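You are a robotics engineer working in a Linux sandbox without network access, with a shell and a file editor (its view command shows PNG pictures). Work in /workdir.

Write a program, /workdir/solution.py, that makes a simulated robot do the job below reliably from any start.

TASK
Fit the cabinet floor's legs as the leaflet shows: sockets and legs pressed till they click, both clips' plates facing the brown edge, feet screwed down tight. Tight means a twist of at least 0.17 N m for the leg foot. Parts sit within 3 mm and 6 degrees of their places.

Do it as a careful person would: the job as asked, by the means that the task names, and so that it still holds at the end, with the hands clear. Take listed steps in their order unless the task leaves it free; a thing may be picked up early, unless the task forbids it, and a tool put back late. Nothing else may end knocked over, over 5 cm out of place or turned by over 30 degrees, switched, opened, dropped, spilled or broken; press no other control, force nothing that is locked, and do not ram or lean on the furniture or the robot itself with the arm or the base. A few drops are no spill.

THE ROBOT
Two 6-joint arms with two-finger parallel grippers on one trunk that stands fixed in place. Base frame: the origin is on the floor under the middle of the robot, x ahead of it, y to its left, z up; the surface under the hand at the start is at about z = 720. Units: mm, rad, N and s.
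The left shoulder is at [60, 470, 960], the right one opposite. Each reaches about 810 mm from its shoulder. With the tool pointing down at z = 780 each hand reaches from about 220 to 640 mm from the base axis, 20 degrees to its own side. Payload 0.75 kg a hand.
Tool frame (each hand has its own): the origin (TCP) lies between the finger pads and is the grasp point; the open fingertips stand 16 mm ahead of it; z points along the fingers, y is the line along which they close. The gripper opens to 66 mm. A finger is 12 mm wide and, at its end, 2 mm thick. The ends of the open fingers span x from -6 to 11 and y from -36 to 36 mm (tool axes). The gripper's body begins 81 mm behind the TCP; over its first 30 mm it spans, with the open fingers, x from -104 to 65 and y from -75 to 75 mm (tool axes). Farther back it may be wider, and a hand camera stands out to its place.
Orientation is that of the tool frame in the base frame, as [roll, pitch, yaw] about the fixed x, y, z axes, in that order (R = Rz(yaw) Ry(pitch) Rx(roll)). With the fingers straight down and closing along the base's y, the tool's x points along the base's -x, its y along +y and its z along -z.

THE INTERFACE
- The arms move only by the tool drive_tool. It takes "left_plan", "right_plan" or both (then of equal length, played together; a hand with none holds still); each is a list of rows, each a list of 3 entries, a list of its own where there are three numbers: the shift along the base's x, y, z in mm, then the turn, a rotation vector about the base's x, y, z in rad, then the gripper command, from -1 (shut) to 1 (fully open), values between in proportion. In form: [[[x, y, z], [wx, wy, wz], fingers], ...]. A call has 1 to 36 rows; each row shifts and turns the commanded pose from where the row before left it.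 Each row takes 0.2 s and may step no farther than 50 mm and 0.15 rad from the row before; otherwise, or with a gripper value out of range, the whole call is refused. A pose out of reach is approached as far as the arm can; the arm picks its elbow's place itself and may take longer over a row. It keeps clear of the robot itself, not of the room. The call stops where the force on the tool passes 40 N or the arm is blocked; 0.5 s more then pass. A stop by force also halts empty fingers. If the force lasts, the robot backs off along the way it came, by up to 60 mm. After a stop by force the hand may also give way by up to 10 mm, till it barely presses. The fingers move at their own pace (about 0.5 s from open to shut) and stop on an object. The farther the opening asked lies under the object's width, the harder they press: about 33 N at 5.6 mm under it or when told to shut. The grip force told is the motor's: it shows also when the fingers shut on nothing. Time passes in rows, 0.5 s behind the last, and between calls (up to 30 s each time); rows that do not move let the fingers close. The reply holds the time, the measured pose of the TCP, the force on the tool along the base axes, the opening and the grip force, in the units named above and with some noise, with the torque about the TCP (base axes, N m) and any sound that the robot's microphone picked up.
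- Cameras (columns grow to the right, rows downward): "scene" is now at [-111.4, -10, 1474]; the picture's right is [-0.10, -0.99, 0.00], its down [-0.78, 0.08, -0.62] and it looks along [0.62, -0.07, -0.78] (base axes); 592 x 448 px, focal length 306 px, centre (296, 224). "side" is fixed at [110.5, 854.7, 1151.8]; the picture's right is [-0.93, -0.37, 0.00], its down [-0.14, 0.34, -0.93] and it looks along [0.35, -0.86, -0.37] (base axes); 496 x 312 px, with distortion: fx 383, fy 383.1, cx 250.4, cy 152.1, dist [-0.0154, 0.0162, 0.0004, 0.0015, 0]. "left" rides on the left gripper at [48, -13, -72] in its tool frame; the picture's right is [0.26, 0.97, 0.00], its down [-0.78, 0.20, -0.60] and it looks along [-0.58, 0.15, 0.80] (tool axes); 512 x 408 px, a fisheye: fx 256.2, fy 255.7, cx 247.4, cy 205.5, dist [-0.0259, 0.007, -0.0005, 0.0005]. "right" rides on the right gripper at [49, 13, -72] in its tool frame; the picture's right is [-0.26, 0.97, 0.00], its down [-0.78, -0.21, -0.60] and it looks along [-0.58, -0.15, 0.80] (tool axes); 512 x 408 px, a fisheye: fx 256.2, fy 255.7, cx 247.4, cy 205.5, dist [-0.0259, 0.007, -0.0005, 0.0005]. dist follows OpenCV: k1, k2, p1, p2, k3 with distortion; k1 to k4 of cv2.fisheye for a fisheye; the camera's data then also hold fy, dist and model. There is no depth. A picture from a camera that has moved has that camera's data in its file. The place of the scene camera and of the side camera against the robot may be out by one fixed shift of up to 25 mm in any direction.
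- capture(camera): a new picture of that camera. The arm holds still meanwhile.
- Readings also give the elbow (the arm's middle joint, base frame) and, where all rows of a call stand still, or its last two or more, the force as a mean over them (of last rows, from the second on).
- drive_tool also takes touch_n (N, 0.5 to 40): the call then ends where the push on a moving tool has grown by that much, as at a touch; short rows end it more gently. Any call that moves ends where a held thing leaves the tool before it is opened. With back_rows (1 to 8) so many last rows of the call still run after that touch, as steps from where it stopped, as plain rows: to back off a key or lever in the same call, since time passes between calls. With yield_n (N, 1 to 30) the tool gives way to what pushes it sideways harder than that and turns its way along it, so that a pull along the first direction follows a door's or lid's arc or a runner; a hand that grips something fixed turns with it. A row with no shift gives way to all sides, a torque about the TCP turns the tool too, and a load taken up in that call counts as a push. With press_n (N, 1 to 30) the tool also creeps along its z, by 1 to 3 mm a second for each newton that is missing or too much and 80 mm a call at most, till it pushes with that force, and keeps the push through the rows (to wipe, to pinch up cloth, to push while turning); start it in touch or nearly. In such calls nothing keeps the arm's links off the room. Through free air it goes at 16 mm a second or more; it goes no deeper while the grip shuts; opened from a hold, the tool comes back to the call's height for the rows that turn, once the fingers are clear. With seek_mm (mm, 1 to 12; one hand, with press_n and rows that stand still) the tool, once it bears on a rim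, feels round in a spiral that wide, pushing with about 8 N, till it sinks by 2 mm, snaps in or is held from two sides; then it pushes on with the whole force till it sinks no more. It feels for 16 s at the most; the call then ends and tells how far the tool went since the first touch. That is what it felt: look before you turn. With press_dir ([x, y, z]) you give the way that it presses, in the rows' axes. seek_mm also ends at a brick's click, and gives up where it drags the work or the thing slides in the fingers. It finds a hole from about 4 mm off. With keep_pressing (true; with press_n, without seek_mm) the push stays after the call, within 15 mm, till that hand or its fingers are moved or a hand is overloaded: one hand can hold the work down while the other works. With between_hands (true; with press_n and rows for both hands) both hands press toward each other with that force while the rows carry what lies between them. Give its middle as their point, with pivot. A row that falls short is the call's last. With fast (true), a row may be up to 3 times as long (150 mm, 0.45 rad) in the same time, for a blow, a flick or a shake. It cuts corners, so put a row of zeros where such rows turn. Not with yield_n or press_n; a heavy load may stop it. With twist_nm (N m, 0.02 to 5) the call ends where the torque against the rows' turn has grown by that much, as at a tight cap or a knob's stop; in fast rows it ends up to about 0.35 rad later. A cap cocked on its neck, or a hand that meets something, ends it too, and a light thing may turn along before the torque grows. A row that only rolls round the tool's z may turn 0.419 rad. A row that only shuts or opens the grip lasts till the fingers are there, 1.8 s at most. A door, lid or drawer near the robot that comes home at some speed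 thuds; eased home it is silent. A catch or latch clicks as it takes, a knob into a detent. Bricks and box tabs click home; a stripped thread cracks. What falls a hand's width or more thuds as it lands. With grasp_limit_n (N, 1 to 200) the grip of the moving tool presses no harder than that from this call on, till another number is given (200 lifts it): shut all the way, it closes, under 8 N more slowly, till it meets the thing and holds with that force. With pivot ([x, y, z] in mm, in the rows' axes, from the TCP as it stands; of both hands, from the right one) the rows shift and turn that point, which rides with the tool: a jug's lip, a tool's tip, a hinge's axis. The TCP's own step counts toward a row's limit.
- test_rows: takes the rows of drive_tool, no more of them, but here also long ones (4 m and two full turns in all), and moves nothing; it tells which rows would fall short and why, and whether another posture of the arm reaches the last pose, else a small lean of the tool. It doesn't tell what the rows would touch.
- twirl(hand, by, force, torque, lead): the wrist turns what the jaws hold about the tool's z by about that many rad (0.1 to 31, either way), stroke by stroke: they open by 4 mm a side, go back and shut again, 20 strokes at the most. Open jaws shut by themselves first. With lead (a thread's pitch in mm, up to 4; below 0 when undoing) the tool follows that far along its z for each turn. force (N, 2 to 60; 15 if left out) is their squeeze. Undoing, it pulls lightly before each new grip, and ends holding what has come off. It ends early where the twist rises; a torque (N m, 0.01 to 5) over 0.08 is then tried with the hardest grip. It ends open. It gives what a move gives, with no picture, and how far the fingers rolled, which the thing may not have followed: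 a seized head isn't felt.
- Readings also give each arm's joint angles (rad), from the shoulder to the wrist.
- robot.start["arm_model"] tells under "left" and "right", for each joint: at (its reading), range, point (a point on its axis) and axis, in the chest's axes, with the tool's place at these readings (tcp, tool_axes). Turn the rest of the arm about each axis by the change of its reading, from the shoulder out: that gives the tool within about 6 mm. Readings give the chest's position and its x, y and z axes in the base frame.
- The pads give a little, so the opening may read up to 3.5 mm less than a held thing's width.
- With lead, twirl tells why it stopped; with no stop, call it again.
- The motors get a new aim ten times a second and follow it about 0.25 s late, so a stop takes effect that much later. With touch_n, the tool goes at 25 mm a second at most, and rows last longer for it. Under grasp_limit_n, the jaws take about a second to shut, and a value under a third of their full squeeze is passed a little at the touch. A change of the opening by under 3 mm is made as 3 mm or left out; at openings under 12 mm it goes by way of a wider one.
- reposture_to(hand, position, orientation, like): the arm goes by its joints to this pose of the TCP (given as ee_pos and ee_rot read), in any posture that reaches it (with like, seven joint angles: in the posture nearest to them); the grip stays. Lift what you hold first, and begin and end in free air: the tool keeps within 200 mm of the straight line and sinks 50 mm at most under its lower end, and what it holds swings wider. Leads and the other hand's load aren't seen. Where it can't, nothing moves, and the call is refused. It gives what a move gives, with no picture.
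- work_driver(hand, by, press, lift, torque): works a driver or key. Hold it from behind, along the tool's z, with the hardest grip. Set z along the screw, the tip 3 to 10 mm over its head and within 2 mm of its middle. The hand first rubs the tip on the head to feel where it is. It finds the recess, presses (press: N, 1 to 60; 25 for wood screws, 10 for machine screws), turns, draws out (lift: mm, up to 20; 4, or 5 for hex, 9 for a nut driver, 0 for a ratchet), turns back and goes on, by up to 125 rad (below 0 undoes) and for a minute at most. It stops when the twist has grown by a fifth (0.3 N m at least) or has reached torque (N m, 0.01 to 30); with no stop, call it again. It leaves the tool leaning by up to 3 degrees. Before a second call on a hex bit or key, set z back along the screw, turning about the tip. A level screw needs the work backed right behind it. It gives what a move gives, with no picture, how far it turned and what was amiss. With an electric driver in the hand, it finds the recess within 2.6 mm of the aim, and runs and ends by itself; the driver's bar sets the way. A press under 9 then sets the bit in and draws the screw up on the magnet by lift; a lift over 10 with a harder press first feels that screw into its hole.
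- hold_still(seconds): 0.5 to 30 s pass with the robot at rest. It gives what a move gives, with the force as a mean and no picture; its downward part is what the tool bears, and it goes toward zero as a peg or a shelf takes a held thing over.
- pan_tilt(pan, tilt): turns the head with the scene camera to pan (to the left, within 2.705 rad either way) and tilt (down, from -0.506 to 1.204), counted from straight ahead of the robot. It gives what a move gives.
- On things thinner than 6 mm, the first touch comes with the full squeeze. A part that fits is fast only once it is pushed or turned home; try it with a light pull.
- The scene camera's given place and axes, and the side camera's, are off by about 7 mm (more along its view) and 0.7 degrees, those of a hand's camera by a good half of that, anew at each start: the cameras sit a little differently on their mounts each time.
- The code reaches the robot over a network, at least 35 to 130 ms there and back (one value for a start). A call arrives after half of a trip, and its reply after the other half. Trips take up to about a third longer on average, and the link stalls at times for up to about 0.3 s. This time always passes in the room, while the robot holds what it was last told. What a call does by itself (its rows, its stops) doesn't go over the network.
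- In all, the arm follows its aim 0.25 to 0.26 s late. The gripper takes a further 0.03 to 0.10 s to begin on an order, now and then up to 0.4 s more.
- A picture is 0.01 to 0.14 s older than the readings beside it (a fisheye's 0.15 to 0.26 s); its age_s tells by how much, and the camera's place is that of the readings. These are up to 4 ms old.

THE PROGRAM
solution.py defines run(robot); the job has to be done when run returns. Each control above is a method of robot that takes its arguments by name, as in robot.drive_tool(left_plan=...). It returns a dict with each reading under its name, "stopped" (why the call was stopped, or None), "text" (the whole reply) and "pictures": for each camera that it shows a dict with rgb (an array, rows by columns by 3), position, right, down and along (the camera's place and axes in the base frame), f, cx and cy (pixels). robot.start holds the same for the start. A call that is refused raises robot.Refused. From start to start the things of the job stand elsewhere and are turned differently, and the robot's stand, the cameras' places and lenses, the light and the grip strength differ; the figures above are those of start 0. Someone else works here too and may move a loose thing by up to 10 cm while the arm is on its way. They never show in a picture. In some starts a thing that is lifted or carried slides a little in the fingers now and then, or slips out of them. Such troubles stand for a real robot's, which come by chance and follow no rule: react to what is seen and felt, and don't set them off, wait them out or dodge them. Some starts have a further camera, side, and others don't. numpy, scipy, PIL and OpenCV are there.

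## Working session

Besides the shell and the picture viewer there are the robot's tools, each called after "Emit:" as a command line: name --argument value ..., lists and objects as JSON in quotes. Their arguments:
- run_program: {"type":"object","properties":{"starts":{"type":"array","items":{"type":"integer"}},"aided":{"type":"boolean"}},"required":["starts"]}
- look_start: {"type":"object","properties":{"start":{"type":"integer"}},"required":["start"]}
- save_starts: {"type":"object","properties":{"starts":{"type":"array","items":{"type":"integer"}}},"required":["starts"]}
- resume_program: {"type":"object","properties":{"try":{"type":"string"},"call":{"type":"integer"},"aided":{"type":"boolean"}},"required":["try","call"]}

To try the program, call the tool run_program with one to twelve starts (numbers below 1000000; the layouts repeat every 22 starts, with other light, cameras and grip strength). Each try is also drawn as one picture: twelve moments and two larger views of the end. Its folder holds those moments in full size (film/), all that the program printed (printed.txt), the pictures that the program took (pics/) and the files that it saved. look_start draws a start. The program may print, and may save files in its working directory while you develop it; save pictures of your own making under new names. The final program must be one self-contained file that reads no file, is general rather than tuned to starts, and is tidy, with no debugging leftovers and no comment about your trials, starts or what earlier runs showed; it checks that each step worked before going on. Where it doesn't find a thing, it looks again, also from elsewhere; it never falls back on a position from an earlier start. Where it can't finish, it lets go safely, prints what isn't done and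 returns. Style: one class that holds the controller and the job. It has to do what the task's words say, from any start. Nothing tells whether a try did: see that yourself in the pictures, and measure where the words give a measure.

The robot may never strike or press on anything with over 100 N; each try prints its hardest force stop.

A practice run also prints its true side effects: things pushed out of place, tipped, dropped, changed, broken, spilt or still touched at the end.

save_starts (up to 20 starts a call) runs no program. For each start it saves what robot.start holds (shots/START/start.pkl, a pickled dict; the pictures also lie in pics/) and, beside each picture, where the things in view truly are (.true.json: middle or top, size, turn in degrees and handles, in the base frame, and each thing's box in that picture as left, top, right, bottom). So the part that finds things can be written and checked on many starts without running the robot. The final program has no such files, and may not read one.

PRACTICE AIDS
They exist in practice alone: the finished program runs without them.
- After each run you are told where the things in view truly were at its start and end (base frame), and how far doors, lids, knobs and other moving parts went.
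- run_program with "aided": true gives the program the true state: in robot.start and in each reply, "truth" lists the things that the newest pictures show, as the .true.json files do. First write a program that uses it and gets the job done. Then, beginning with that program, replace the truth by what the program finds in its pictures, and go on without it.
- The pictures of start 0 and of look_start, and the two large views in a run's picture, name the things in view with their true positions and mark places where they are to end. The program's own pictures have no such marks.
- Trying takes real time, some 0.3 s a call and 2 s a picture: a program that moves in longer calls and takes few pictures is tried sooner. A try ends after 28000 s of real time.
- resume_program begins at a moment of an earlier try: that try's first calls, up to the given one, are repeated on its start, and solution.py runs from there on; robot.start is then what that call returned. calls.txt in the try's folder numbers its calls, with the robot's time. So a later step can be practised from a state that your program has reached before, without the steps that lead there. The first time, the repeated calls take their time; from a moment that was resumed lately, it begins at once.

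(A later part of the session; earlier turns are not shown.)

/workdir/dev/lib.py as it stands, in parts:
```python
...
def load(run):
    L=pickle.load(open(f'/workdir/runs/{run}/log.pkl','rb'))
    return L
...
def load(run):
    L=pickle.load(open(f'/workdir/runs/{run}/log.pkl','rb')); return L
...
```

```bash
cd /workdir && cat dev/seek1.py dev/full2.py; ls runs | tail -30; cat runs/022*/out.txt | head -80; cat runs/023*/out.txt | head -60
```

```text
def tr(J,p): return [(t['name'][:11],t['centre'],t['yaw'],t['tilt']) for t in J.robot.truth if t['name']=='cabinet floor' or ('socket' in t['name'] and norm(t['centre']-p)<30)]
def main(r,J):
    J.set_up(); offs=[(2,1),(-1.5,1.5),(0,-2.5),(1.5,-1.5)]
    for pl,off in zip([J.places[k] for k in (0,2,1,3)],offs):
        arm,kind=pl.arm,pl.kind
        while not arm.held: J.advance(pl)
        J.find_pegs(arm); route=J.plan_fitting(arm.held,pl); spin=inverse(J.floor@pl.local)@route.goal
        J.travel(arm,shifted(J.floor@pl.local@spin@inverse(arm.held.T),(kind.entry+24)*Z),0)
        goal=J.align(pl,spin); tip=apply(arm.held.T,kind.skin[:,2].min()*Z)
        J.home_in(arm,shifted(goal,[*off,kind.entry+2.5]),tip); J.dump()
        where=lambda:apply(J.tool(arm),tip)-apply(goal,tip)-kind.entry*Z
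        say('off',off,where(),tr(J,goal[:3,3])); t0=LOG[-1][2]['time_s']
        o=J.drive(arm,J.still(arm,3),press_n=12,seek_mm=4,press_dir=[0,0,-1]); arm.lead=np.zeros(6)
        say('seek',where(),o['time_s']-t0,arm.force,[l for l in o['text'].split('\n') if not l.startswith(('left_','right_','chest','head p','time'))],tr(J,goal[:3,3]))
        J.locate_floor(J.check_hold(arm))
        o=J.drive(arm,J.still(arm,3)); say('rest',where(),arm.force)
        if where()[2]>-2.5: say('blocked'); break
        ok=J.press_home(arm,goal); say('home',ok,tr(J,goal[:3,3]))
        if not ok: break
        pl.filled=pl.done=True; J.let_go(arm,arm.held.width+13); J.inspect(pl)
def main(r,J):
    J.run(); J.dump()
    if all(p.done for p in J.places):
        pl=J.places[8]; real=pl.local
        for off in (8,0):
            pl.local=real@spun(off*DEG); say('target',off); pl.done=False
            say(J.square_clip(pl))
        J.stand_down()
016_start1
016_start10
016_start11
016_start12
016_start13
016_start14
016_start3
016_start5
016_start6
016_start7
016_start8
016_start9
017_start1
018_start1
019_start1
020_start1
021_start0
021_start10
021_start12
021_start14
021_start2
021_start3
021_start4
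021_start5
021_start6
021_start7
021_start8
021_start9
022_start12
023_start0
[1]   hold 0.80 [ 1.13  0.1   0.14 -0.33  0.82  0.2 ]
[4]   pegs spin -19.4 doubt 1.2 merit 9.3 rival -4.1 score 0.58 True [ 2.  -0.6  0.5]
[6]   pegs spin -0.1 doubt 1.0 merit 10.5 rival -2.9 score 0.54 True [ 2.  -0.7  0.3]
[10]   hold 0.83 [-0.17 -0.1   0.71  0.13 -1.7  -0.07]
[10]   floor 0.91 69 [-0.44  0.93  0.17] [0.1  0.06 0.25] 
[12]   hold 0.82 [-0.03  0.02 -0.    0.1  -0.06 -0.06]
[12]   floor 0.93 65 [ 0.93  1.2  -0.5 ] [0.15 0.47 0.18] 
[14]   home 2 [ 0.24  0.43 -0.96] 0.2
[14] off (2, 1) [2.24 1.43 1.54] [('leg socket', [586.0, -148.0, 768.0], 94.0, 1), ('cabinet flo', [510.0, -10.0, 741.0], -90.0, 0)]
[15]   !! right stopped in row 3 (right hand): it sank and bears again, or is held from two sides; the commanded pose is now the measured one None [-1.2  0.5  3.5]
[15] seek [ 1.8   1.57 -4.76] 8.700000000000017 [-1.2  0.5  3.5] ["right joints allow a turn about the tool's z of: [4.014, -2.094]", 'the right tool went since the first touch: [-0.4, -1.1, -6.4]', 'stopped in row 3 (right hand): it sank and bears again, or is held from two sides; the commanded pose is now the measured one'] [('leg socket', [586.0, -149.0, 761.0], 90.0, 2), ('cabinet flo', [511.0, -9.0, 741.0], -90.0, 0)]
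[16]   hold 0.77 [ 0.25 -0.01 -0.35  0.15  2.19 -0.1 ]
[16]   floor 0.93 56 [1.62 2.16 0.5 ] [0.06 0.03 0.57] 
[17] rest [ 1.74  1.63 -4.63] [ 1.1 -0.5  0.5]
[19]   push 6 [0.78 0.07 6.02] F [1.5 2.7 5.6] 
[20]   push 11 [ 0.77 -0.2   6.04] F [ 1.6  3.2 14.2] 
[21]   push 16 [ 0.53 -0.58  5.75] F [ 5.1  4.8 18.6] 
[22]   push 21 [ 0.3  -1.12  5.45] F [ 6.6  4.3 21.5] 
[23]   push 26 [-0.39 -1.9   2.89] F [ 9.6  8.1 19.3] 
[24]   push 30 [-0.79 -1.93  0.78] F [ 8.4  7.  31. ] snap
[25]   push 0 [-0.82 -1.43  0.43] F [ 3.   4.5 -1.9] 
[25] home True [('leg socket', [584.0, -151.0, 757.0], 91.0, 0), ('cabinet flo', [509.0, -11.0, 741.0], -89.0, 0)]
[28]   floor 0.95 226 [ 1.26  0.24 -0.13] [0.09 0.13 0.8 ] MOVED
[28]   inspect 0.86 [-0.07 -0.2   0.16 -0.01 -0.24  0.01]
[28] == socket 2  real 259 
[28]   next 0.8s left cost 2.1 socket(-123 347 -0 t1 h-1 q1.9 k0.0) lean 30 op 60 -> goal [ 68. 140.   7.] tilt 0 tool head -44 lean 30
[39]   pick False score 0.74 [ 0.06 -1.24 -0.69 -0.42 -0.23  0.  ] 60.4
[39] == socket 2  real 280 
[39]   examine socket(-123 345 -1 t0 h-1 q0.5 k0.0) 0
[41]   -> socket(-123 346 -1 t1 h0 q1.9 k0.0)
[41]   next 0.8s left cost 3.9 socket(184 251 -14 t3 h-0 q1.9 k0.0) lean 40 op 60 -> goal [ 68. 140.   7.] tilt 0 tool head -59 lean 40
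[48]   pick True score 0.86 [-1.   -1.04  0.81 -1.61 -0.57  0.05] 40.5
[49]   hold 0.80 [ 2.33  0.06 -1.33  0.09 -0.33 -0.07]
[52]   pegs spin -49.9 doubt 0.9 merit 7.8 rival -3.1 score 0.65 True [ 0.8  1.2 -1.5]
[56]   hold 0.78 [ 0.07  0.01 -0.04  0.02 -0.01 -0.01]
[56]   floor 0.92 39 [-1.12 -1.45  0.38] [-0.07 -0.   -0.06] 
[60]   home 4 [-0.16  0.6  -1.14] 0.2
[60] off (-1.5, 1.5) [-1.66  2.1   1.36] [('leg socket', [578.0, 131.0, 768.0], 91.0, 0), ('cabinet flo', [509.0, -11.0, 741.0], -89.0, 0)]
[61]   !! left stopped in row 3 (left hand): it sank and bears again, or is held from two sides; the commanded pose is now the measured one snap [-2.4  0.8  3.7]
[61] seek [  1.53  -1.67 -10.42] 17.399999999999977 [-2.4  0.8  3.7] ["left joints allow a turn about the tool's z of: [4.538, -1.396]", 'the left tool went since the first touch: [1.3, -1.7, -7.2]', 'heard: snap', 'stopped in row 3 (left hand): it sank and bears again, or is held from two sides; the commanded pose is now the measured one'] [('leg socket', [580.0, 127.0, 757.0], 91.0, 2), ('cabinet flo', [508.0, -13.0, 741.0], -89.0, 0)]
[62]   hold 0.79 [ 0.21 -0.09 -0.95 -0.06  2.41 -0.07]
[62]   floor 0.91 33 [ 1.11 -1.34 -0.77] [-0.12 -0.14 -0.18] 
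[63] rest [  1.38  -1.67 -10.33] [ 0.1 -1.   1.5]
[65]   push 6 [ 0.22 -0.79  0.11] F [ 3.1 -2.8  7.3] 
[66]   push 11 [ 0.18 -0.87  0.  ] F [ 2.7 -1.4 14.4] 
[67]   push 16 [ 0.18 -0.79 -0.1 ] F [ 6.7 -5.9 18.6] 
[68]   push 21 [ 0.07 -0.8  -0.21] F [ 5.8 -4.4 21. ] 
[69]   push 26 [-0.07 -0.67 -0.32] F [ 8.4 -5.3 25.3] 
[70]   push 30 [-0.1  -0.67 -0.23] F [ 9.3 -5.2 29.5] 
[71]   push 34 [-0.13 -0.63 -0.33] F [12.  -8.1 33. ] 
[72]   push 0 [-1.91 -0.   -0.2 ] F [-0.1 -0.1 -1.2] 
[72] home False [('leg socket', [577.0, 129.0, 757.0], 91.0, 0), ('cabinet flo', [507.0, -12.0, 741.0], -89.0, 0)]
[1] 0 735 -100 row 30: the arm would meet the robot's body tcp x 210.0 dummy [ 102. -122.  878.] wrist [ 210. -100.  935.] span 400.0
[2] 0 735 -200 row 30: the arm would meet the robot's body tcp x 210.0 dummy [ 102. -222.  878.] wrist [ 210. -200.  935.] span 310.0
[3] 0 735 -300 row 30: the arm would meet the robot's body tcp x 210.0 dummy [ 102. -322.  878.] wrist [ 210. -300.  935.] span 228.0
[4] 0 735 -400 row 24: the arm would meet the robot's body tcp x 270.0 dummy [ 162. -422.  878.] wrist [ 270. -400.  935.] span 223.0
[5] 0 735 -470 row 8: joint 6 at its end (1 is at the shoulder) tcp x 430.0 dummy [ 322. -492.  878.] wrist [ 430. -470.  935.] span 371.0
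[6] 0 735 -540 row 24: the arm would meet the robot's body tcp x 270.0 dummy [ 162. -562.  878.] wrist [ 270. -540.  935.] span 223.0
[7] 0 800 -100 every row is in reach
[8] 0 800 -200 every row is in reach
[9] 0 800 -300 every row is in reach
[10] 0 800 -400 row 28: the arm would meet the robot's body tcp x 230.0 dummy [ 122. -422.  943.] wrist [ 230. -400. 1000.] span 188.0
[11] 0 800 -470 row 8: joint 6 at its end (1 is at the shoulder) tcp x 430.0 dummy [ 322. -492.  943.] wrist [ 430. -470. 1000.] span 372.0
[12] 0 800 -540 row 27: the arm would meet the robot's body tcp x 240.0 dummy [ 132. -562.  943.] wrist [ 240. -540. 1000.] span 197.0
[13] 30 735 -100 row 19: the arm would meet the robot's body tcp x 320.0 dummy [ 157. -136.  805.] wrist [ 226. -134.  908.] span 378.0
[14] 30 735 -200 row 19: the arm would meet the robot's body tcp x 320.0 dummy [ 157. -236.  805.] wrist [ 226. -234.  908.] span 293.0
[15] 30 735 -300 row 19: the arm would meet the robot's body tcp x 320.0 dummy [ 157. -336.  805.] wrist [ 226. -334.  908.] span 221.0
[16] 30 735 -400 row 19: the arm would meet the robot's body tcp x 320.0 dummy [ 157. -436.  805.] wrist [ 226. -434.  908.] span 178.0
[17] 30 735 -470 row 19: the arm would meet the robot's body tcp x 320.0 dummy [ 157. -506.  805.] wrist [ 226. -504.  908.] span 177.0
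[18] 30 735 -540 row 19: the arm would meet the robot's body tcp x 320.0 dummy [ 157. -576.  805.] wrist [ 226. -574.  908.] span 203.0
[19] 30 800 -100 row 28: the arm would meet the robot's body tcp x 230.0 dummy [  67. -136.  870.] wrist [ 136. -134.  973.] span 345.0
[20] 30 800 -200 row 28: the arm would meet the robot's body tcp x 230.0 dummy [  67. -236.  870.] wrist [ 136. -234.  973.] span 248.0
[21] 30 800 -300 row 28: the arm would meet the robot's body tcp x 230.0 dummy [  67. -336.  870.] wrist [ 136. -334.  973.] span 156.0
[22] 30 800 -400 row 20: the arm would meet the robot's body tcp x 310.0 dummy [ 147. -436.  870.] wrist [ 216. -434.  973.] span 161.0
[23] 30 800 -470 row 19: the arm would meet the robot's body tcp x 320.0 dummy [ 157. -506.  870.] wrist [ 226. -504.  973.] span 170.0
[24] 30 800 -540 row 26: the arm would meet the robot's body tcp x 250.0 dummy [  87. -576.  870.] wrist [ 156. -574.  973.] span 142.0
[25] 45 735 -100 row 19: the arm would meet the robot's body tcp x 320.0 dummy [ 143. -122.  760.] wrist [ 179. -100.  876.] span 398.0
[26] 45 735 -200 row 19: the arm would meet the robot's body tcp x 320.0 dummy [ 143. -222.  760.] wrist [ 179. -200.  876.] span 307.0
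[27] 45 735 -300 row 19: the arm would meet the robot's body tcp x 320.0 dummy [ 143. -322.  760.] wrist [ 179. -300.  876.] span 224.0
[28] 45 735 -400 row 19: the arm would meet the robot's body tcp x 320.0 dummy [ 143. -422.  760.] wrist [ 179. -400.  876.] span 161.0
[29] 45 735 -470 row 8: joint 4 at its end (1 is at the shoulder) tcp x 430.0 dummy [ 253. -492.  760.] wrist [ 289. -470.  876.] span 244.0
[30] 45 735 -540 row 19: the arm would meet the robot's body tcp x 320.0 dummy [ 143. -562.  760.] wrist [ 179. -540.  876.] span 161.0
[31] 45 800 -100 row 18: the arm would meet the robot's body tcp x 330.0 dummy [ 153. -122.  825.] wrist [ 189. -100.  941.] span 392.0
[32] 45 800 -200 row 18: the arm would meet the robot's body tcp x 330.0 dummy [ 153. -222.  825.] wrist [ 189. -200.  941.] span 300.0
[33] 45 800 -300 row 18: the arm would meet the robot's body tcp x 330.0 dummy [ 153. -322.  825.] wrist [ 189. -300.  941.] span 214.0
[34] 45 800 -400 row 18: the arm would meet the robot's body tcp x 330.0 dummy [ 153. -422.  825.] wrist [ 189. -400.  941.] span 148.0
[35] 45 800 -470 row 8: joint 4 at its end (1 is at the shoulder) tcp x 430.0 dummy [ 253. -492.  825.] wrist [ 289. -470.  941.] span 230.0
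[36] 45 800 -540 row 18: the arm would meet the robot's body tcp x 330.0 dummy [ 153. -562.  825.] wrist [ 189. -540.  941.] span 148.0
[36] right hand would fall short: row 18, 19, 20, 21, 22, 23, 24, 25, 26, 27, 28, 29, 30, 31 (row 18: the arm would meet the robot's body; short by 10.0 mm and 0.0 rad; no clear posture reaches the last pose from here)
```

```bash
cd /workdir && cat src/a_geom.py
```

```text
"""Fits a cabinet floor's legs: four sockets, four legs, two toe-kick clips and four feet.

Poses are 4 x 4 matrices in the base frame, lengths are in mm. A part's own frame has its z along
the part's axis, pointing up when the part is fitted.
"""
import heapq
from itertools import product
from types import SimpleNamespace as Record

import cv2
import numpy as np
from scipy.optimize import least_squares
from scipy.spatial.transform import Rotation

X, Y, Z = np.eye(3)
DEG = np.pi / 180
FLIP = np.diag([1., -1, -1, 1])


# ---------------------------------------------------------------- geometry

def altered(record, **changes):
    return Record(**{**vars(record), **changes})


def unit(v):
    v = np.asarray(v, float)
    return v / (np.linalg.norm(v, axis=-1, keepdims=True) + 1e-12)


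def norm(v):
    return np.linalg.norm(v, axis=-1)


def wrap(angle, period=2 * np.pi):
    return (angle + period / 2) % period - period / 2


def turn(vector):
    return cv2.Rodrigues(np.array(vector, float))[0]


def rotvec(matrix):
    return Rotation.from_matrix(matrix[:3, :3]).as_rotvec()


def angle_between(a, b):
    return np.arccos(np.clip(unit(a) @ unit(b), -1, 1))


def swing(a, b):
    """The least rotation that takes direction a to direction b."""
    return turn(unit(np.cross(a, b) + 1e-9 * X) * angle_between(a, b))


def pose(position=(0, 0, 0), axes=np.eye(3)):
    T = np.eye(4)
    T[:3, :3], T[:3, 3] = axes, position
    return T


def inverse(T):
    return pose(-T[:3, 3] @ T[:3, :3], T[:3, :3].T)


def apply(T, points):
    return np.asarray(points, float) @ T[:3, :3].T + T[:3, 3]


def shifted(T, by):
    return pose(by) @ T


def spun(angle):
    return pose(axes=turn(angle * Z))


def nudged(T, step):
    """T shifted by step[:3] and turned about its own origin by step[3:], in the outer axes."""
    return pose(T[:3, 3] + step[:3], turn(step[3:]) @ T[:3, :3])


def difference(A, B):
    """The step that nudges B to A."""
    return np.r_[A[:3, 3] - B[:3, 3], rotvec(A[:3, :3] @ B[:3, :3].T)]


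def heading_of(v):
    return np.arctan2(v[..., 1], v[..., 0])


def pointing(heading, lean):
    """Tool axes with the fingers leaning from straight down toward a heading, the camera below."""
    return turn(heading * Z) @ turn(-lean * Y) @ np.diag([-1., 1, -1])


# ---------------------------------------------------------------- the arms

UPPER_ARM, FOREARM, HAND = np.array([60., 0, 300]), 300., 199.7
JOINT_LOW = np.array([-2.93, -1.7, 0.15, -2.93, -1.7, -2.93])
JOINT_HIGH = np.array([2.93, 1.2, 2.99, 2.93, 2.08, 2.93])
PLAY = np.array([0.14, 0.68, 0.32, 0.1, 0.2, 0.12]) * DEG
STIFFNESS = np.array([80., 300, 280, 42, 105, 40]) * 1e3
FLANGE = np.array([[0, 0, 1.], [0, 1, 0], [-1, 0, 0]])


def chain(shoulder, q):
    """The tool's pose, and a point on each joint's axis with its direction."""
    waist = turn(q[0] * Z)
    upper = waist @ turn(q[1] * Y)
    fore = upper @ turn((q[2] - np.pi / 2) * Y)
    rolled = fore @ turn(q[3] * X)
    hand = rolled @ turn(q[4] * Y) @ turn(q[5] * X)
    elbow = shoulder + upper @ UPPER_ARM
    wrist = elbow + fore[:, 0] * FOREARM
    points = np.array([shoulder, shoulder, elbow, wrist, wrist, wrist])
    axes = np.array([Z, upper[:, 1], upper[:, 1], fore[:, 0], rolled[:, 1], hand[:, 0]])
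    return pose(wrist + hand[:, 0] * HAND, hand @ FLANGE), points, axes


def forward(shoulder, q):
    return chain(shoulder, q)[0]


def wrist_span(shoulder, T):
    return T[..., :3, 3] - HAND * T[..., :3, 2] - shoulder


def solve(shoulder, T):
    """Joint angles, elbow up and wrist bent down, for a tool pose or an array of them."""
    wrist, upper = wrist_span(shoulder, T), norm(UPPER_ARM)
    span = np.clip(norm(wrist), 50, upper + FOREARM - 1e-6)
    crank = np.arctan2(UPPER_ARM[0], UPPER_ARM[2])
    at_shoulder = np.arccos((upper ** 2 + span ** 2 - FOREARM ** 2) / (2 * upper * span))
    at_elbow = np.arccos((upper ** 2 + FOREARM ** 2 - span ** 2) / (2 * upper * FOREARM))
    q0 = heading_of(wrist)
    q1 = np.arctan2(norm(wrist[..., :2]), wrist[..., 2]) - at_shoulder - crank
    q2 = np.pi - at_elbow + crank
    along = np.stack([np.cos(q0) * np.sin(q1 + q2), np.sin(q0) * np.sin(q1 + q2), np.cos(q1 + q2)], -1)
    sideways = np.stack([-np.sin(q0), np.cos(q0), 0 * q0], -1)
    M = np.stack([along, sideways, np.cross(along, sideways)], -2) @ T[..., :3, :3] @ FLANGE.T
    return np.stack([q0, q1, q2, np.arctan2(M[..., 1, 0], -M[..., 2, 0]), np.arccos(np.clip(M[..., 0, 0], -1, 1)),
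                     np.arctan2(M[..., 0, 1], M[..., 0, 2])], -1)


def droop(shoulder, q):
    """How far the arm's weight bends each joint beyond its command."""
    T, points, _ = chain(shoulder, q)
    outward = np.array([np.cos(q[0]), np.sin(q[0]), 0])
    elbow, wrist, hand = (np.array([points[2], points[3], points[3] + 85 * T[:3, 2]]) - shoulder) @ outward
    about_shoulder = 9.81 * (0.4 * elbow + 0.35 * (elbow + wrist) + 0.8 * hand)
    about_elbow = 9.81 * (0.35 * (wrist - elbow) + 0.8 * (hand - elbow))
    return np.array([0, about_shoulder / 370e3, about_elbow / 420e3, 0, 0, 0])


def bend(shoulder, q, force, at):
    """How far the commands must lead the joints for the tool to exert a force at a point."""
    _, points, axes = chain(shoulder, q)
    return (np.cross(at - points, force) * axes).sum(1) / STIFFNESS
```

```bash
cd /workdir && python3 -c "
import pickle,numpy as np
L=pickle.load(open('runs/022_start12/log.pkl','rb'))
for i in range(28,41):
    n,k,o=L[i]; print(i,n,{a:(len(b) if isinstance(b,list) else b) for a,b in k.items()},o.get('left_ee_pos'),o.get('left_opening'),o.get('left_ft_force'),o.get('stopped'))
for i in (28,39,41):
  for t in L[i][2].get('truth',[]) or []:
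    if 'socket' in t['name']: print(i,t['centre'],t['yaw'],t['tilt'])
"; cat dev/s1.py dev/u1.py; grep -n "stroke\|foot height" runs/021_start0/out.txt | head -70
```

```text
28 capture {'camera': 'right'} None None None None
29 drive_tool {'right_plan': 20} [284.2, 554.4, 1171.5] 65.9 [0.1, 0.2, 1.1] None
30 drive_tool {'left_plan': 23} [388.1, 363.2, 815.2] 60.0 [1.0, -0.2, 0.6] None
31 capture {'camera': 'left'} None None None None
32 drive_tool {'left_plan': 4} [388.7, 350.4, 794.5] 60.0 [0.5, 0.0, 0.9] None
33 drive_tool {'left_plan': 4} [390.2, 336.0, 767.6] 60.0 [-2.3, 0.7, 1.6] None
34 drive_tool {'left_plan': 2} [393.2, 336.7, 769.1] 60.0 [-1.3, 0.2, -1.9] None
35 drive_tool {'left_plan': 2} [391.6, 336.9, 769.8] 60.0 [-1.4, 0.8, -2.2] None
36 drive_tool {'left_plan': 2} [391.6, 337.1, 768.2] 60.0 [-1.3, 0.2, 0.8] None
37 drive_tool {'left_plan': 1, 'grasp_limit_n': 200} [393.4, 336.7, 768.9] 48.5 [-1.3, -0.1, 1.3] None
38 drive_tool {'left_plan': 1} [393.0, 337.0, 768.6] 60.4 [-1.3, 0.0, 0.0] None
39 drive_tool {'left_plan': 8} [385.8, 362.4, 818.8] 60.4 [2.9, 0.2, -1.7] None
40 drive_tool {'left_plan': 21} [384.6, 330.9, 855.1] 65.9 [0.5, -0.2, -1.9] None
28 [694.0, 242.0, 738.0] 38.0 2
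28 [533.0, -496.0, 737.0] -87.0 0
28 [387.0, 333.0, 749.0] 152.0 0
28 [584.0, -151.0, 757.0] 91.0 0
39 [694.0, 242.0, 738.0] 38.0 2
39 [533.0, -496.0, 737.0] -87.0 0
39 [387.0, 333.0, 749.0] 152.0 0
39 [584.0, -151.0, 757.0] 91.0 0
41 [694.0, 242.0, 738.0] 38.0 2
41 [533.0, -496.0, 737.0] -87.0 0
41 [387.0, 333.0, 749.0] 152.0 0
41 [584.0, -151.0, 757.0] 91.0 0
import sys,re
run=sys.argv[1]; kinds=sys.argv[2]
for s in sys.argv[3:]:
    cur=None; line=''
    for l in open(f'/workdir/runs/{run}_start{s}/out.txt'):
        m=re.match(r'\[(\d+)\]\s+(.*)',l)
        if not m: continue
        i,t=m.groups(); t=re.sub(r'\s+',' ',t).replace('[ ','[').replace(' ]',']')
        if t.startswith('=='): cur=t.split()[1:3]
        if not cur or cur[0] not in kinds: continue
        v=lambda k=0:[float(x) for x in re.findall(r'\[([^\]]*)\]',t)[k].split()]
        if t.startswith('insert '): print(f'S{s} [{i}]',*cur,t[7:])
        if t.startswith('home'): line='   [%s] n%s (%.1f %.1f %.1f)'%(i,t.split()[1],*v())
        if t.startswith('sink'): line+=' > (%.1f %.1f %.1f)F%.0f'%(*v(),v(1)[2])
        if t.startswith('push 0') and line or t.startswith('inserted') and line: print(line,'IN' if t.startswith('ins') else ''); line=''
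        if t.startswith('push') and 'snap' in t: print('      snap',t.split()[1])
        if t.startswith('push 34') and 'snap' not in t: print('      NOSNAP',t)
PARTS='a'
exec(open('/workdir/dev/lib.py').read())
import re
for f in sorted(glob.glob('/workdir/runs/0[12]*_start*/log.pkl')):
    L=pickle.load(open(f,'rb')); last=None
    for i,(n,k,o) in enumerate(L):
        t=o.get('text','')
        m=re.search(r'(left|right) hand out of reach.*|stopped in row.*blocked.*',t)
        if m and 'left_ee_pos' in o:
            h='left' if 'left_plan' in k else 'right'; s=1 if h=='left' else -1
            T=pose(o[h+'_ee_pos'],Rotation.from_euler('xyz',o[h+'_ee_rot']).as_matrix())
            if last is not None and norm(T[:3,3]-last)<5: continue
            last=T[:3,3]
            w=T[:3,3]-HAND*T[:3,2]
            print(f.split('/')[3],i,h,T[:3,3],'wrist',w.round(),'dummy',apply(T,[-108,0,-122]).round(),'cam',apply(T,[65,0,-82]).round(),'elb',o[h+'_elbow'],m.group(0)[-95:])
207:[382]   foot height 10.8 shift [-1.83 -0.98  0.78]
209:[385]   stroke 180 of 180 lean 0 [-0.78  1.26 -1.4 ] tilt 0.3 F [ 4.2  3.7 -1.8] Mz 0.03 op 48.5 
211:[388]   foot height 9.2 shift [-0.41  0.59 -0.25]
213:[395]   stroke 180 of 180 lean 0 [-3.4   1.53 -1.29] tilt 1.3 F [-5.6 -2.  -7.7] Mz 0.03 op 48.5 
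215:[398]   foot height 7.6 shift [-2.09 -0.9  -0.01]
217:[404]   stroke 180 of 180 lean 0 [ 1.41 -0.13 -2.89] tilt 0.9 F [-4.1 -2.1 15.3] Mz 0.07 op 48.5 
219:[407]   foot height 6.8 shift [ 1.22 -0.23  0.66]
221:[411]   stroke 180 of 180 lean 0 [-1.4  -2.24 -1.47] tilt 0.5 F [2.  0.9 1.4] Mz 0.11 op 48.5 
223:[414]   foot height 5.5 shift [-1.07 -1.36 -0.04]
225:[418]   stroke 179 of 180 lean 0 [-0.57  2.48 -0.97] tilt 0.6 F [-1.2 -0.9 -2.8] Mz 0.05 op 48.5 
227:[421]   foot height 3.9 shift [-0.32  1.73  0.43]
229:[425]   stroke 179 of 180 lean 0 [ 1.02 -1.32 -1.57] tilt 0.1 F [ 0.4 -0.6  8.4] Mz 0.04 op 48.5 
231:[428]   foot height 2.5 shift [ 1.36 -1.16 -0.09]
233:[436]   stroke 179 of 180 lean 0 [ 0.4   0.38 -2.38] tilt 0.5 F [ 2.1 -0.4  9.4] Mz 0.19 op 48.8 
235:[439]   foot height 1.1 shift [-0.31  0.17 -0.37]
237:[443]   stroke 9 of 180 lean 0 [-0.3   0.04  0.01] tilt 0.2 F [-3.2 -1.4 -2.2] Mz -0.11 op 48.8 STOP
239:[446]   foot height 0.8 shift [-0.35 -0.29  0.24]
241:[453]   stroke 5 of 180 lean 0 [-0.21  0.05  0.1 ] tilt 0.1 F [-3.1 -0.8 -2.5] Mz -0.3 op 48.0 STOP
243:[456]   foot height 0.6 shift [-0.72  0.23 -0.1 ]
256:[477]   foot height 9.6 shift [ 0.54 -0.44  0.21]
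258:[484]   stroke 180 of 180 lean 0 [-1.29  1.81 -1.17] tilt 0.1 F [ 2.9  3.7 -1. ] Mz 0.05 op 48.5 
260:[487]   foot height 8.2 shift [ 0.54  0.83 -0.13]
262:[493]   stroke 180 of 180 lean 0 [-0.74  1.04 -1.37] tilt 0.2 F [1.7 2.1 2.4] Mz 0.0 op 48.5 
264:[496]   foot height 6.6 shift [-0.1   0.43  0.23]
266:[500]   stroke 179 of 180 lean 0 [ 0.44 -1.24 -1.3 ] tilt 0.2 F [-1.7 -2.   8.7] Mz 0.07 op 48.5 
268:[503]   foot height 5.9 shift [ 0.95 -1.29  0.58]
270:[508]   stroke 179 of 180 lean 0 [-1.31  0.04 -1.57] tilt 0.4 F [-2.4 -0.9  0.7] Mz 0.02 op 48.5 
272:[511]   foot height 4.3 shift [-0.84  0.85 -0.02]
274:[516]   stroke 180 of 180 lean 0 [ 0.22 -0.02 -1.78] tilt 0.3 F [-1.9  0.1 11.4] Mz 0.08 op 48.5 
276:[519]   foot height 2.8 shift [ 0.51 -0.98 -0.26]
278:[522]   stroke 179 of 180 lean 0 [-1.69  1.9  -1.79] tilt 0.8 F [-1.1  0.8  3.8] Mz 0.01 op 48.5 
280:[525]   foot height 1.5 shift [-0.06  0.94  0.14]
282:[530]   stroke 178 of 180 lean 0 [-0.03 -0.64 -1.57] tilt 0.1 F [-1.9 -0.5 10.3] Mz 0.33 op 48.5 
284:[533]   foot height -0.3 shift [ 0.3  -0.57 -0.36]
286:[540]   stroke 4 of 180 lean 0 [-0.08 -0.03 -0.08] tilt 0.2 F [-0.9  0.4  0.2] Mz -0.24 op 48.5 STOP
288:[543]   foot height -0.1 shift [-1.15 -0.26  0.21]
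290:[547]   stroke 3 of 180 lean 0 [-0.14  0.24  0.32] tilt 0.3 F [-0.3 -0.6  0.3] Mz -0.12 op 48.8 STOP
292:[550]   foot height 0.1 shift [ 0.01 -0.02 -0.06]
305:[576]   foot height 10.9 shift [-0.83  0.3   0.62]
307:[583]   stroke 130 of 130 lean 20 [-0.14  0.93 -0.47] tilt 0.7 F [ 0.3 -1.1  0.3] Mz 0.04 op 48.0 
309:[586]   foot height 9.6 shift [-0.78  0.38 -0.54]
311:[592]   stroke 130 of 130 lean 20 [ 0.11 -0.16 -0.72] tilt 0.3 F [ 0.4 -2.2  1.9] Mz 0.0 op 48.5 
313:[595]   foot height 8.8 shift [-0.31 -0.05  0.49]
314:[597]   stroke 130 of 130 lean 20 [ 0.44 -0.44 -0.83] tilt 0.1 F [-2.1  0.3  0.4] Mz 0.02 op 48.8 
316:[600]   foot height 7.7 shift [ 0.55 -0.35  0.46]
317:[602]   stroke 130 of 130 lean 20 [-0.48 -0.44 -0.51] tilt 0.2 F [-4.2  3.5  0.7] Mz 0.07 op 48.5 
319:[605]   foot height 6.6 shift [-0.69  0.26 -0.54]
320:[607]   stroke 130 of 130 lean 20 [ 0.46  0.1  -0.52] tilt 0.2 F [-2.   1.5 -0.4] Mz 0.08 op 48.2 
322:[610]   foot height 6.0 shift [0.86 0.68 0.22]
324:[617]   stroke 130 of 130 lean 20 [-2.45  0.56 -0.77] tilt 0.5 F [-1.9  0.3  0. ] Mz 0.07 op 48.2 
326:[620]   foot height 4.6 shift [-1.39  0.59 -0.07]
327:[622]   stroke 130 of 130 lean 20 [-0.19 -0.95 -0.65] tilt 0.2 F [-3.   1.8 -0.6] Mz 0.04 op 48.8 
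329:[625]   foot height 3.5 shift [-0.74 -0.54  0.11]
330:[627]   stroke 130 of 130 lean 20 [ 0.28 -0.31 -0.62] tilt 0.4 F [-3.   1.6  0.3] Mz 0.05 op 48.5 
332:[630]   foot height 2.7 shift [0.02 0.08 0.22]
333:[633]   stroke 130 of 130 lean 20 [ 0.75  0.51 -0.52] tilt 0.1 F [-3.3  1.9  0.5] Mz 0.07 op 48.5 
335:[636]   foot height 1.4 shift [ 0.11  0.66 -0.26]
337:[643]   stroke 88 of 130 lean 20 [ 0.4   0.97 -0.85] tilt 0.5 F [-1.4  0.4  0. ] Mz -0.04 op 48.0 STOP
339:[646]   foot height 0.7 shift [-0.15  0.19 -0.08]
340:[648]   stroke 2 of 130 lean 20 [-0.57  0.54  0.02] tilt 0.2 F [-3.4  4.7 -3. ] Mz -0.35 op 48.5 STOP
342:[651]   foot height 0.7 shift [ 0.13  0.1  -0.04]
355:[674]   foot height 10.7 shift [-0.21  0.35  0.33]
357:[679]   stroke 180 of 180 lean 0 [ 0.74 -1.03 -1.14] tilt 0.4 F [ 2.5 -3.9 -4.3] Mz 0.03 op 48.5 
359:[682]   foot height 9.2 shift [ 0.16 -0.76  0.03]
361:[689]   stroke 179 of 180 lean 0 [-0.27 -0.08 -0.67] tilt 1.0 F [-0.5  0.7 -7.1] Mz 0.05 op 48.5 
363:[692]   foot height 8.1 shift [-0.58 -0.63  0.14]
365:[696]   stroke 180 of 180 lean 0 [-0.91 -0.23 -1.5 ] tilt 0.2 F [-0.6 -0.1  9. ] Mz 0.09 op 48.5 
367:[699]   foot height 6.7 shift [-0.92 -0.5  -0.07]
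369:[705]   stroke 180 of 180 lean 0 [-1.14 -0.22 -1.35] tilt 0.2 F [ 1.2 -0.3 -3.8] Mz 0.06 op 48.5 
371:[708]   foot height 5.4 shift [-0.49  0.25 -0.1 ]
```

```bash
cd /workdir && python3 -c "
import pickle,numpy as np,glob
L=pickle.load(open('runs/022_start12/log.pkl','rb'))
for i in (36,37,38): print(L[i][2]['time_s'],L[i][2]['left_gripper_force'],[l for l in L[i][2]['text'].split('\n') if not l.startswith(('left_','right_','chest','head p','time'))])
import collections
for f in sorted(glob.glob('runs/02[12]_start*/log.pkl')):
    L=pickle.load(open(f,'rb')); out=[]
    for i,(n,k,o) in enumerate(L):
        if n=='drive_tool' and 'grasp_limit_n' in k:
            h='left' if 'left_plan' in k else 'right'
            nx=next((oo for nn,kk,oo in L[i+1:] if h+'_opening' in oo),o)
            t0=next(oo for nn,kk,oo in L[i-1::-1] if 'time_s' in oo)['time_s']
            if k['grasp_limit_n']==200: out.append('%d:%.1f/%.0f/%.1fs>%.1f'%(i,o[h+'_opening'],o[h+'_gripper_force'],o['time_s']-t0,nx[h+'_opening']))
    print(f.split('/')[1],' '.join(out))
"
```

```text
259.7 0.0 ["left joints allow a turn about the tool's z of: [0.873, -5.236]"]
261.2 32.7 ["left joints allow a turn about the tool's z of: [0.873, -5.236]"]
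262.2 0.1 ["left joints allow a turn about the tool's z of: [0.873, -5.236]"]
021_start0 75:39.5/33/1.5s>39.5 104:41.0/33/1.5s>41.0 138:40.8/33/1.5s>40.8 169:40.0/33/1.6s>40.0 208:31.0/33/1.5s>31.0 233:30.5/33/1.0s>30.5 258:30.8/33/0.9s>30.8 285:31.0/33/1.5s>31.0 312:39.8/33/2.0s>39.8 337:39.8/33/1.5s>39.8 364:48.5/33/1.5s>48.5 464:48.0/33/1.4s>48.0 559:48.0/33/1.5s>48.0 659:48.2/33/1.5s>48.2
021_start10 79:53.8/32/1.5s>59.7 90:53.8/32/1.5s>59.7 101:53.6/32/1.6s>59.5 111:40.3/32/1.4s>40.3 146:39.7/32/1.4s>39.7 176:41.0/33/1.5s>41.0 207:39.7/32/1.4s>39.7 236:30.2/31/0.9s>30.2 256:30.6/32/1.5s>30.6
021_start12 72:39.9/33/1.5s>39.9 160:40.7/33/1.5s>40.7 288:40.7/33/1.7s>40.7 370:54.3/33/1.9s>60.2 381:53.6/34/1.9s>59.7 393:53.6/34/1.5s>60.4 402:39.5/32/1.5s>39.5 421:39.5/33/1.5s>39.5 529:40.7/33/1.5s>40.7 605:40.3/33/1.5s>40.3 698:39.5/33/1.5s>39.5
021_start14 73:40.0/33/1.5s>40.0 108:40.3/33/1.5s>40.3 138:39.7/33/1.5s>39.7 213:40.9/33/1.5s>40.9 256:40.9/33/1.5s>40.9 278:47.1/33/1.5s>60.1 289:40.0/33/1.5s>40.0 328:40.3/33/1.5s>40.3
021_start2 84:39.7/33/1.6s>39.7 105:39.7/33/1.5s>39.7 152:39.7/33/1.5s>39.7 185:47.4/33/1.4s>60.5 195:39.7/33/1.5s>39.7 231:40.6/33/1.5s>40.6 264:30.4/33/1.0s>30.4 288:30.1/33/1.4s>30.1 305:30.4/33/0.9s>30.4 329:30.1/33/1.5s>30.1 347:30.7/33/1.4s>30.7 374:30.4/33/1.5s>30.4 392:30.4/33/1.0s>30.4 419:39.7/33/1.5s>39.7 438:39.7/33/1.5s>39.7
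021_start3 75:40.8/32/1.6s>40.8 156:39.7/32/1.5s>39.7 190:39.8/32/1.8s>39.8 221:40.6/31/1.5s>40.6 303:40.2/32/1.6s>40.2 333:30.7/32/1.9s>30.7 397:30.6/32/1.0s>30.4 416:30.4/32/1.6s>30.4 443:30.2/32/1.6s>30.2 470:30.1/32/1.5s>30.1 490:30.2/32/1.5s>30.2 516:39.8/32/1.5s>39.8 551:39.8/32/1.5s>39.8 580:48.0/32/1.6s>48.0 713:0.0/24/1.2s>65.8 725:0.0/25/1.3s>65.8 737:0.0/22/1.3s>65.9 749:0.0/22/1.2s>65.9 761:0.0/22/1.2s>65.9 852:48.5/32/1.5s>48.5 949:48.3/32/1.6s>48.3 1110:48.0/32/1.5s>48.0
021_start4 72:40.8/32/1.5s>40.8 105:40.8/32/1.5s>40.8 132:40.8/32/1.5s>40.8 158:39.7/32/1.5s>39.7 189:39.7/32/1.5s>39.7 216:40.4/32/1.4s>40.4 246:30.3/32/0.9s>30.3 273:30.4/32/1.0s>30.4 300:30.3/32/1.0s>30.3 326:30.2/32/1.5s>30.2 341:30.3/32/1.5s>30.3 367:39.8/33/1.5s>39.8 388:39.8/32/1.5s>39.8 406:39.8/32/1.5s>39.8 440:48.3/32/1.5s>48.3 543:48.1/32/1.5s>48.1 629:48.0/32/1.4s>48.0 753:48.0/32/1.5s>48.0
021_start5 76:40.3/32/1.5s>40.3 176:40.8/32/1.0s>40.8 208:40.8/32/0.9s>40.8 318:40.6/32/1.5s>40.6 349:30.5/32/1.0s>30.5 392:0.0/24/1.2s>49.9 408:0.0/24/1.0s>49.9 420:30.0/32/1.6s>30.0 450:30.2/32/1.0s>30.2 479:30.5/32/1.0s>30.5 493:31.0/32/1.4s>31.0 518:39.8/32/0.9s>39.8 536:38.6/32/1.6s>38.6
021_start6 72:40.6/30/1.4s>40.6 105:39.7/30/1.4s>39.7 142:40.6/30/1.5s>40.6 173:40.3/30/1.5s>40.3 210:41.0/31/1.5s>41.0 283:39.7/30/1.5s>39.7 363:39.7/30/1.4s>39.7 491:41.0/31/1.4s>41.0 592:40.0/30/1.4s>40.0 664:39.7/30/1.4s>39.7 779:41.0/29/1.5s>41.0 865:39.7/30/1.5s>39.7 929:39.7/30/1.4s>39.7 958:39.7/30/1.7s>39.7 988:39.7/30/1.0s>39.7
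021_start7 73:48.0/33/1.6s>60.1 82:48.4/33/1.5s>60.5 126:39.8/34/1.6s>39.8 159:40.6/33/1.5s>40.6 194:40.6/33/1.6s>40.6 231:41.0/33/1.6s>41.0 261:30.4/33/1.6s>30.4 286:30.4/33/1.8s>30.4 315:30.4/32/1.5s>30.4 339:30.4/33/1.0s>30.4 365:39.8/33/1.6s>39.8
021_start8 75:48.3/33/1.5s>60.2 84:40.9/33/1.5s>40.9 115:40.9/33/1.5s>40.9 149:40.6/33/1.5s>40.6 182:40.6/33/1.5s>40.6
021_start9 75:40.8/33/1.5s>40.8 109:53.7/33/1.4s>59.7 118:47.9/33/1.5s>59.8 127:39.6/32/1.4s>39.6 165:40.8/33/1.5s>40.8 198:40.0/33/1.5s>40.0 231:30.4/33/0.9s>30.4 249:30.3/33/1.4s>30.3 289:30.1/33/1.5s>30.1 309:30.4/33/1.0s>30.4
022_start12 37:48.5/33/1.5s>60.4 47:40.5/33/1.7s>40.5
```

```bash
cd /workdir && python3 dev/s1.py 021 socket 0 2 3 4 7 14 | cut -c1-150 | head -120
```

```text
S0 [81] socket 3 head -1 lean 10 strain 0.0
   [86] n2 (0.1 0.2 -0.9) > (-0.3 -0.0 -2.2)F5 > (-0.1 0.5 -3.7)F8 IN
      snap 16
S0 [110] socket 1 head -251 lean 5 strain 0.0
   [118] n3 (-0.6 -0.1 0.8) > (-0.3 -0.1 -2.6)F4 > (-0.1 -0.1 -4.2)F7 IN
      snap 21
S0 [144] socket 2 head -18 lean 20 strain 0.2
   [151] n2 (-0.2 0.3 -0.1) > (0.0 0.2 -2.3)F6 > (-0.2 -0.1 -3.2)F7 IN
      snap 21
S0 [179] socket 0 head -31 lean 1 strain 0.0
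   [189] n7 (-0.2 -0.2 0.3) > (-0.0 -0.4 -2.1)F7 > (-0.1 -0.1 -4.2)F8 IN
      snap 16
S2 [113] socket 3 head -182 lean 20 strain 0.3
   [123] n2 (-0.5 0.3 -0.0) > (-0.6 1.2 0.1)F4 > (-0.3 1.2 -0.2)F6 
   [134] n6 (0.6 -0.0 1.0) > (-0.1 0.9 -1.0)F4 > (-0.1 0.8 -1.6)F7 > (0.2 1.0 -3.4)F9 IN
      snap 26
S2 [160] socket 1 head 1 lean 1 strain 0.0
   [164] n1 (-0.3 -0.2 0.9) > (-0.5 -0.3 -2.1)F4 > (-0.3 0.1 -4.5)F5 IN
      snap 21
S2 [205] socket 2 head -91 lean 31 strain 1.3
   [215] n7 (-1.1 -0.3 -1.1) > (-0.4 -0.1 -1.8)F6 > (-0.5 -0.2 -2.3)F7 > (-0.5 -0.3 -3.7)F10 IN
      snap 16
S2 [239] socket 0 head -28 lean 10 strain 0.0
   [245] n3 (-0.5 0.1 -0.6) > (-0.2 -0.1 -2.2)F4 > (-0.1 -0.2 -3.6)F6 IN
      snap 16
S3 [81] socket 3 head 46 lean 30 strain 0.3
   [89] n5 (0.5 -0.2 -0.0) > (3.5 1.8 1.8)F6 > (4.0 2.3 1.8)F7 
   [100] n4 (-0.2 -0.3 -0.9) > (0.1 0.8 -0.7)F6 > (1.4 1.3 -0.9)F7 
   [108] n3 (0.3 -0.2 0.4) > (2.2 1.2 2.1)F5 
   [115] n3 (0.2 0.3 -0.4) > (1.4 0.9 -0.5)F4 > (2.3 1.2 -0.7)F7 
   [127] n7 (-0.0 -1.6 -0.4) > (0.9 -0.2 -0.6)F4 > (1.7 0.1 -1.1)F9 
   [136] n4 (0.3 0.3 0.5) > (1.1 1.6 -1.1)F5 > (1.1 1.9 -1.6)F6 > (1.4 2.1 -2.6)F8 IN
      snap 34
S3 [164] socket 1 head -1 lean 10 strain 0.0
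   [171] n4 (-0.0 0.3 -0.9) > (-0.2 0.8 -2.7)F7 > (-0.3 1.1 -4.2)F11 IN
      snap 16
S3 [196] socket 2 head 1 lean 19 strain 0.1
   [204] n3 (-0.0 -0.4 -0.2) > (0.6 -0.6 -1.1)F6 > (0.5 -0.5 -2.5)F6 > (1.1 -0.8 -4.2)F9 IN
      snap 21
S3 [229] socket 0 head 23 lean 50 strain 0.0
   [233] n1 (0.0 -0.1 1.0) > (2.1 0.5 -0.9)F8 > (2.3 0.3 -1.5)F10 > (2.9 0.0 -2.2)F16 
   [245] n6 (-0.5 -0.3 -0.1) > (0.9 -0.6 -1.1)F9 > (2.0 -0.4 -1.1)F12 
   [252] n2 (-0.0 -0.3 0.8) > (0.1 -0.6 -0.3)F8 > (0.8 -0.8 -0.5)F15 
   [264] n7 (0.7 -0.6 -0.5) > (1.7 -1.1 -0.2)F8 > (2.1 -1.2 -0.4)F15 
   [273] n4 (-0.0 0.2 -0.6) > (1.0 -0.1 -0.2)F9 > (1.3 -0.2 -0.4)F14 
   [283] n5 (-0.1 -0.6 -0.4) > (0.5 0.4 -0.7)F9 > (1.4 0.0 -0.8)F14 
S3 [311] socket 0 head -176 lean 11 strain 0.0
   [316] n2 (-0.1 -0.1 -0.8) > (-0.2 -0.0 -3.6)F2 IN
      snap 21
S4 [82] socket 3 head 14 lean 20 strain 0.1
   [86] n1 (0.3 -0.3 0.1) > (-0.2 0.2 -2.3)F5 > (-0.1 0.8 -4.0)F7 IN
      snap 21
S4 [164] socket 1 head 31 lean 10 strain 0.0
   [170] n3 (0.2 -0.4 -0.0) > (0.2 -0.3 -2.1)F5 > (0.3 0.2 -3.3)F6 IN
      snap 21
S4 [195] socket 2 head -29 lean 10 strain 0.0
   [200] n2 (0.1 0.4 -1.0) > (-0.0 1.6 -2.4)F5 > (-0.1 0.8 -4.4)F8 IN
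      snap 21
S4 [224] socket 0 head -186 lean 0 strain 0.0
   [230] n3 (-0.2 0.6 -0.6) > (-0.5 0.5 -2.3)F6 > (-0.5 0.3 -4.4)F8 IN
      snap 16
S7 [132] socket 3 head -30 lean 20 strain 1.1
   [142] n3 (-0.2 0.4 0.4) > (0.7 1.0 -0.5)F4 > (0.8 0.6 -2.4)F7 > (1.2 0.8 -2.7)F8 IN
      snap 21
S7 [167] socket 1 head 7 lean 10 strain 0.0
   [175] n3 (0.6 -0.1 -0.6) > (0.4 0.1 -2.1)F5 > (0.4 0.6 -4.4)F8 IN
      snap 26
S7 [202] socket 2 head 66 lean 1 strain 0.2
   [212] n7 (1.9 0.2 1.3) > (0.4 -0.1 -1.3)F4 > (0.4 0.0 -2.7)F7 IN
      snap 21
S7 [237] socket 0 head -17 lean 0 strain 0.0
   [244] n4 (-0.1 0.5 -0.6) > (0.1 0.7 -2.8)F6 IN
      snap 16
S14 [79] socket 3 head -266 lean 20 strain 0.6
   [90] n6 (-0.5 -0.1 -0.0) > (-0.3 0.2 -1.2)F4 > (-0.0 0.4 -2.7)F7 IN
      snap 21
S14 [114] socket 1 head 68 lean 1 strain 0.0
   [121] n4 (0.1 -0.5 -1.1) > (0.2 -0.3 -2.6)F5 > (0.3 -0.7 -4.2)F7 IN
      snap 21
S14 [144] socket 2 head -241 lean 2 strain 0.2
   [154] n7 (-0.2 -0.7 1.4) > (-0.0 0.2 0.2)F7 > (-0.0 0.2 -0.9)F9 
   [167] n6 (-0.6 0.2 0.2) > (-0.3 0.3 -0.6)F8 > (0.1 0.0 -1.8)F10 > (0.1 0.3 -2.5)F13 
   [186] n7 (-0.4 0.3 -0.1) > (-0.2 0.3 -4.4)F1 IN
      NOSNAP push 34 [0.2 0.54 4.99] F [-0.8 0.2 33.] 
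S14 [225] socket 2 head -44 lean 10 strain 0.0
   [238] n6 (0.1 0.2 -1.0) > (-0.1 -0.1 -1.0)F6 > (-0.1 -0.3 -2.7)F9 IN
      snap 26
S14 [295] socket 0 head -7 lean 36 strain 0.1
   [300] n2 (0.1 -0.1 -1.1) > (1.0 -0.9 -1.9)F6 > (2.2 -1.2 -3.3)F8 IN
      NOSNAP push 34 [-1.32 1.06 2.65] F [6.2 -3.8 28.1] 
S14 [340] socket 0 head -90 lean 16 strain 0.0
   [348] n5 (0.6 0.1 -0.1) > (0.1 0.6 -4.0)F0 IN
```

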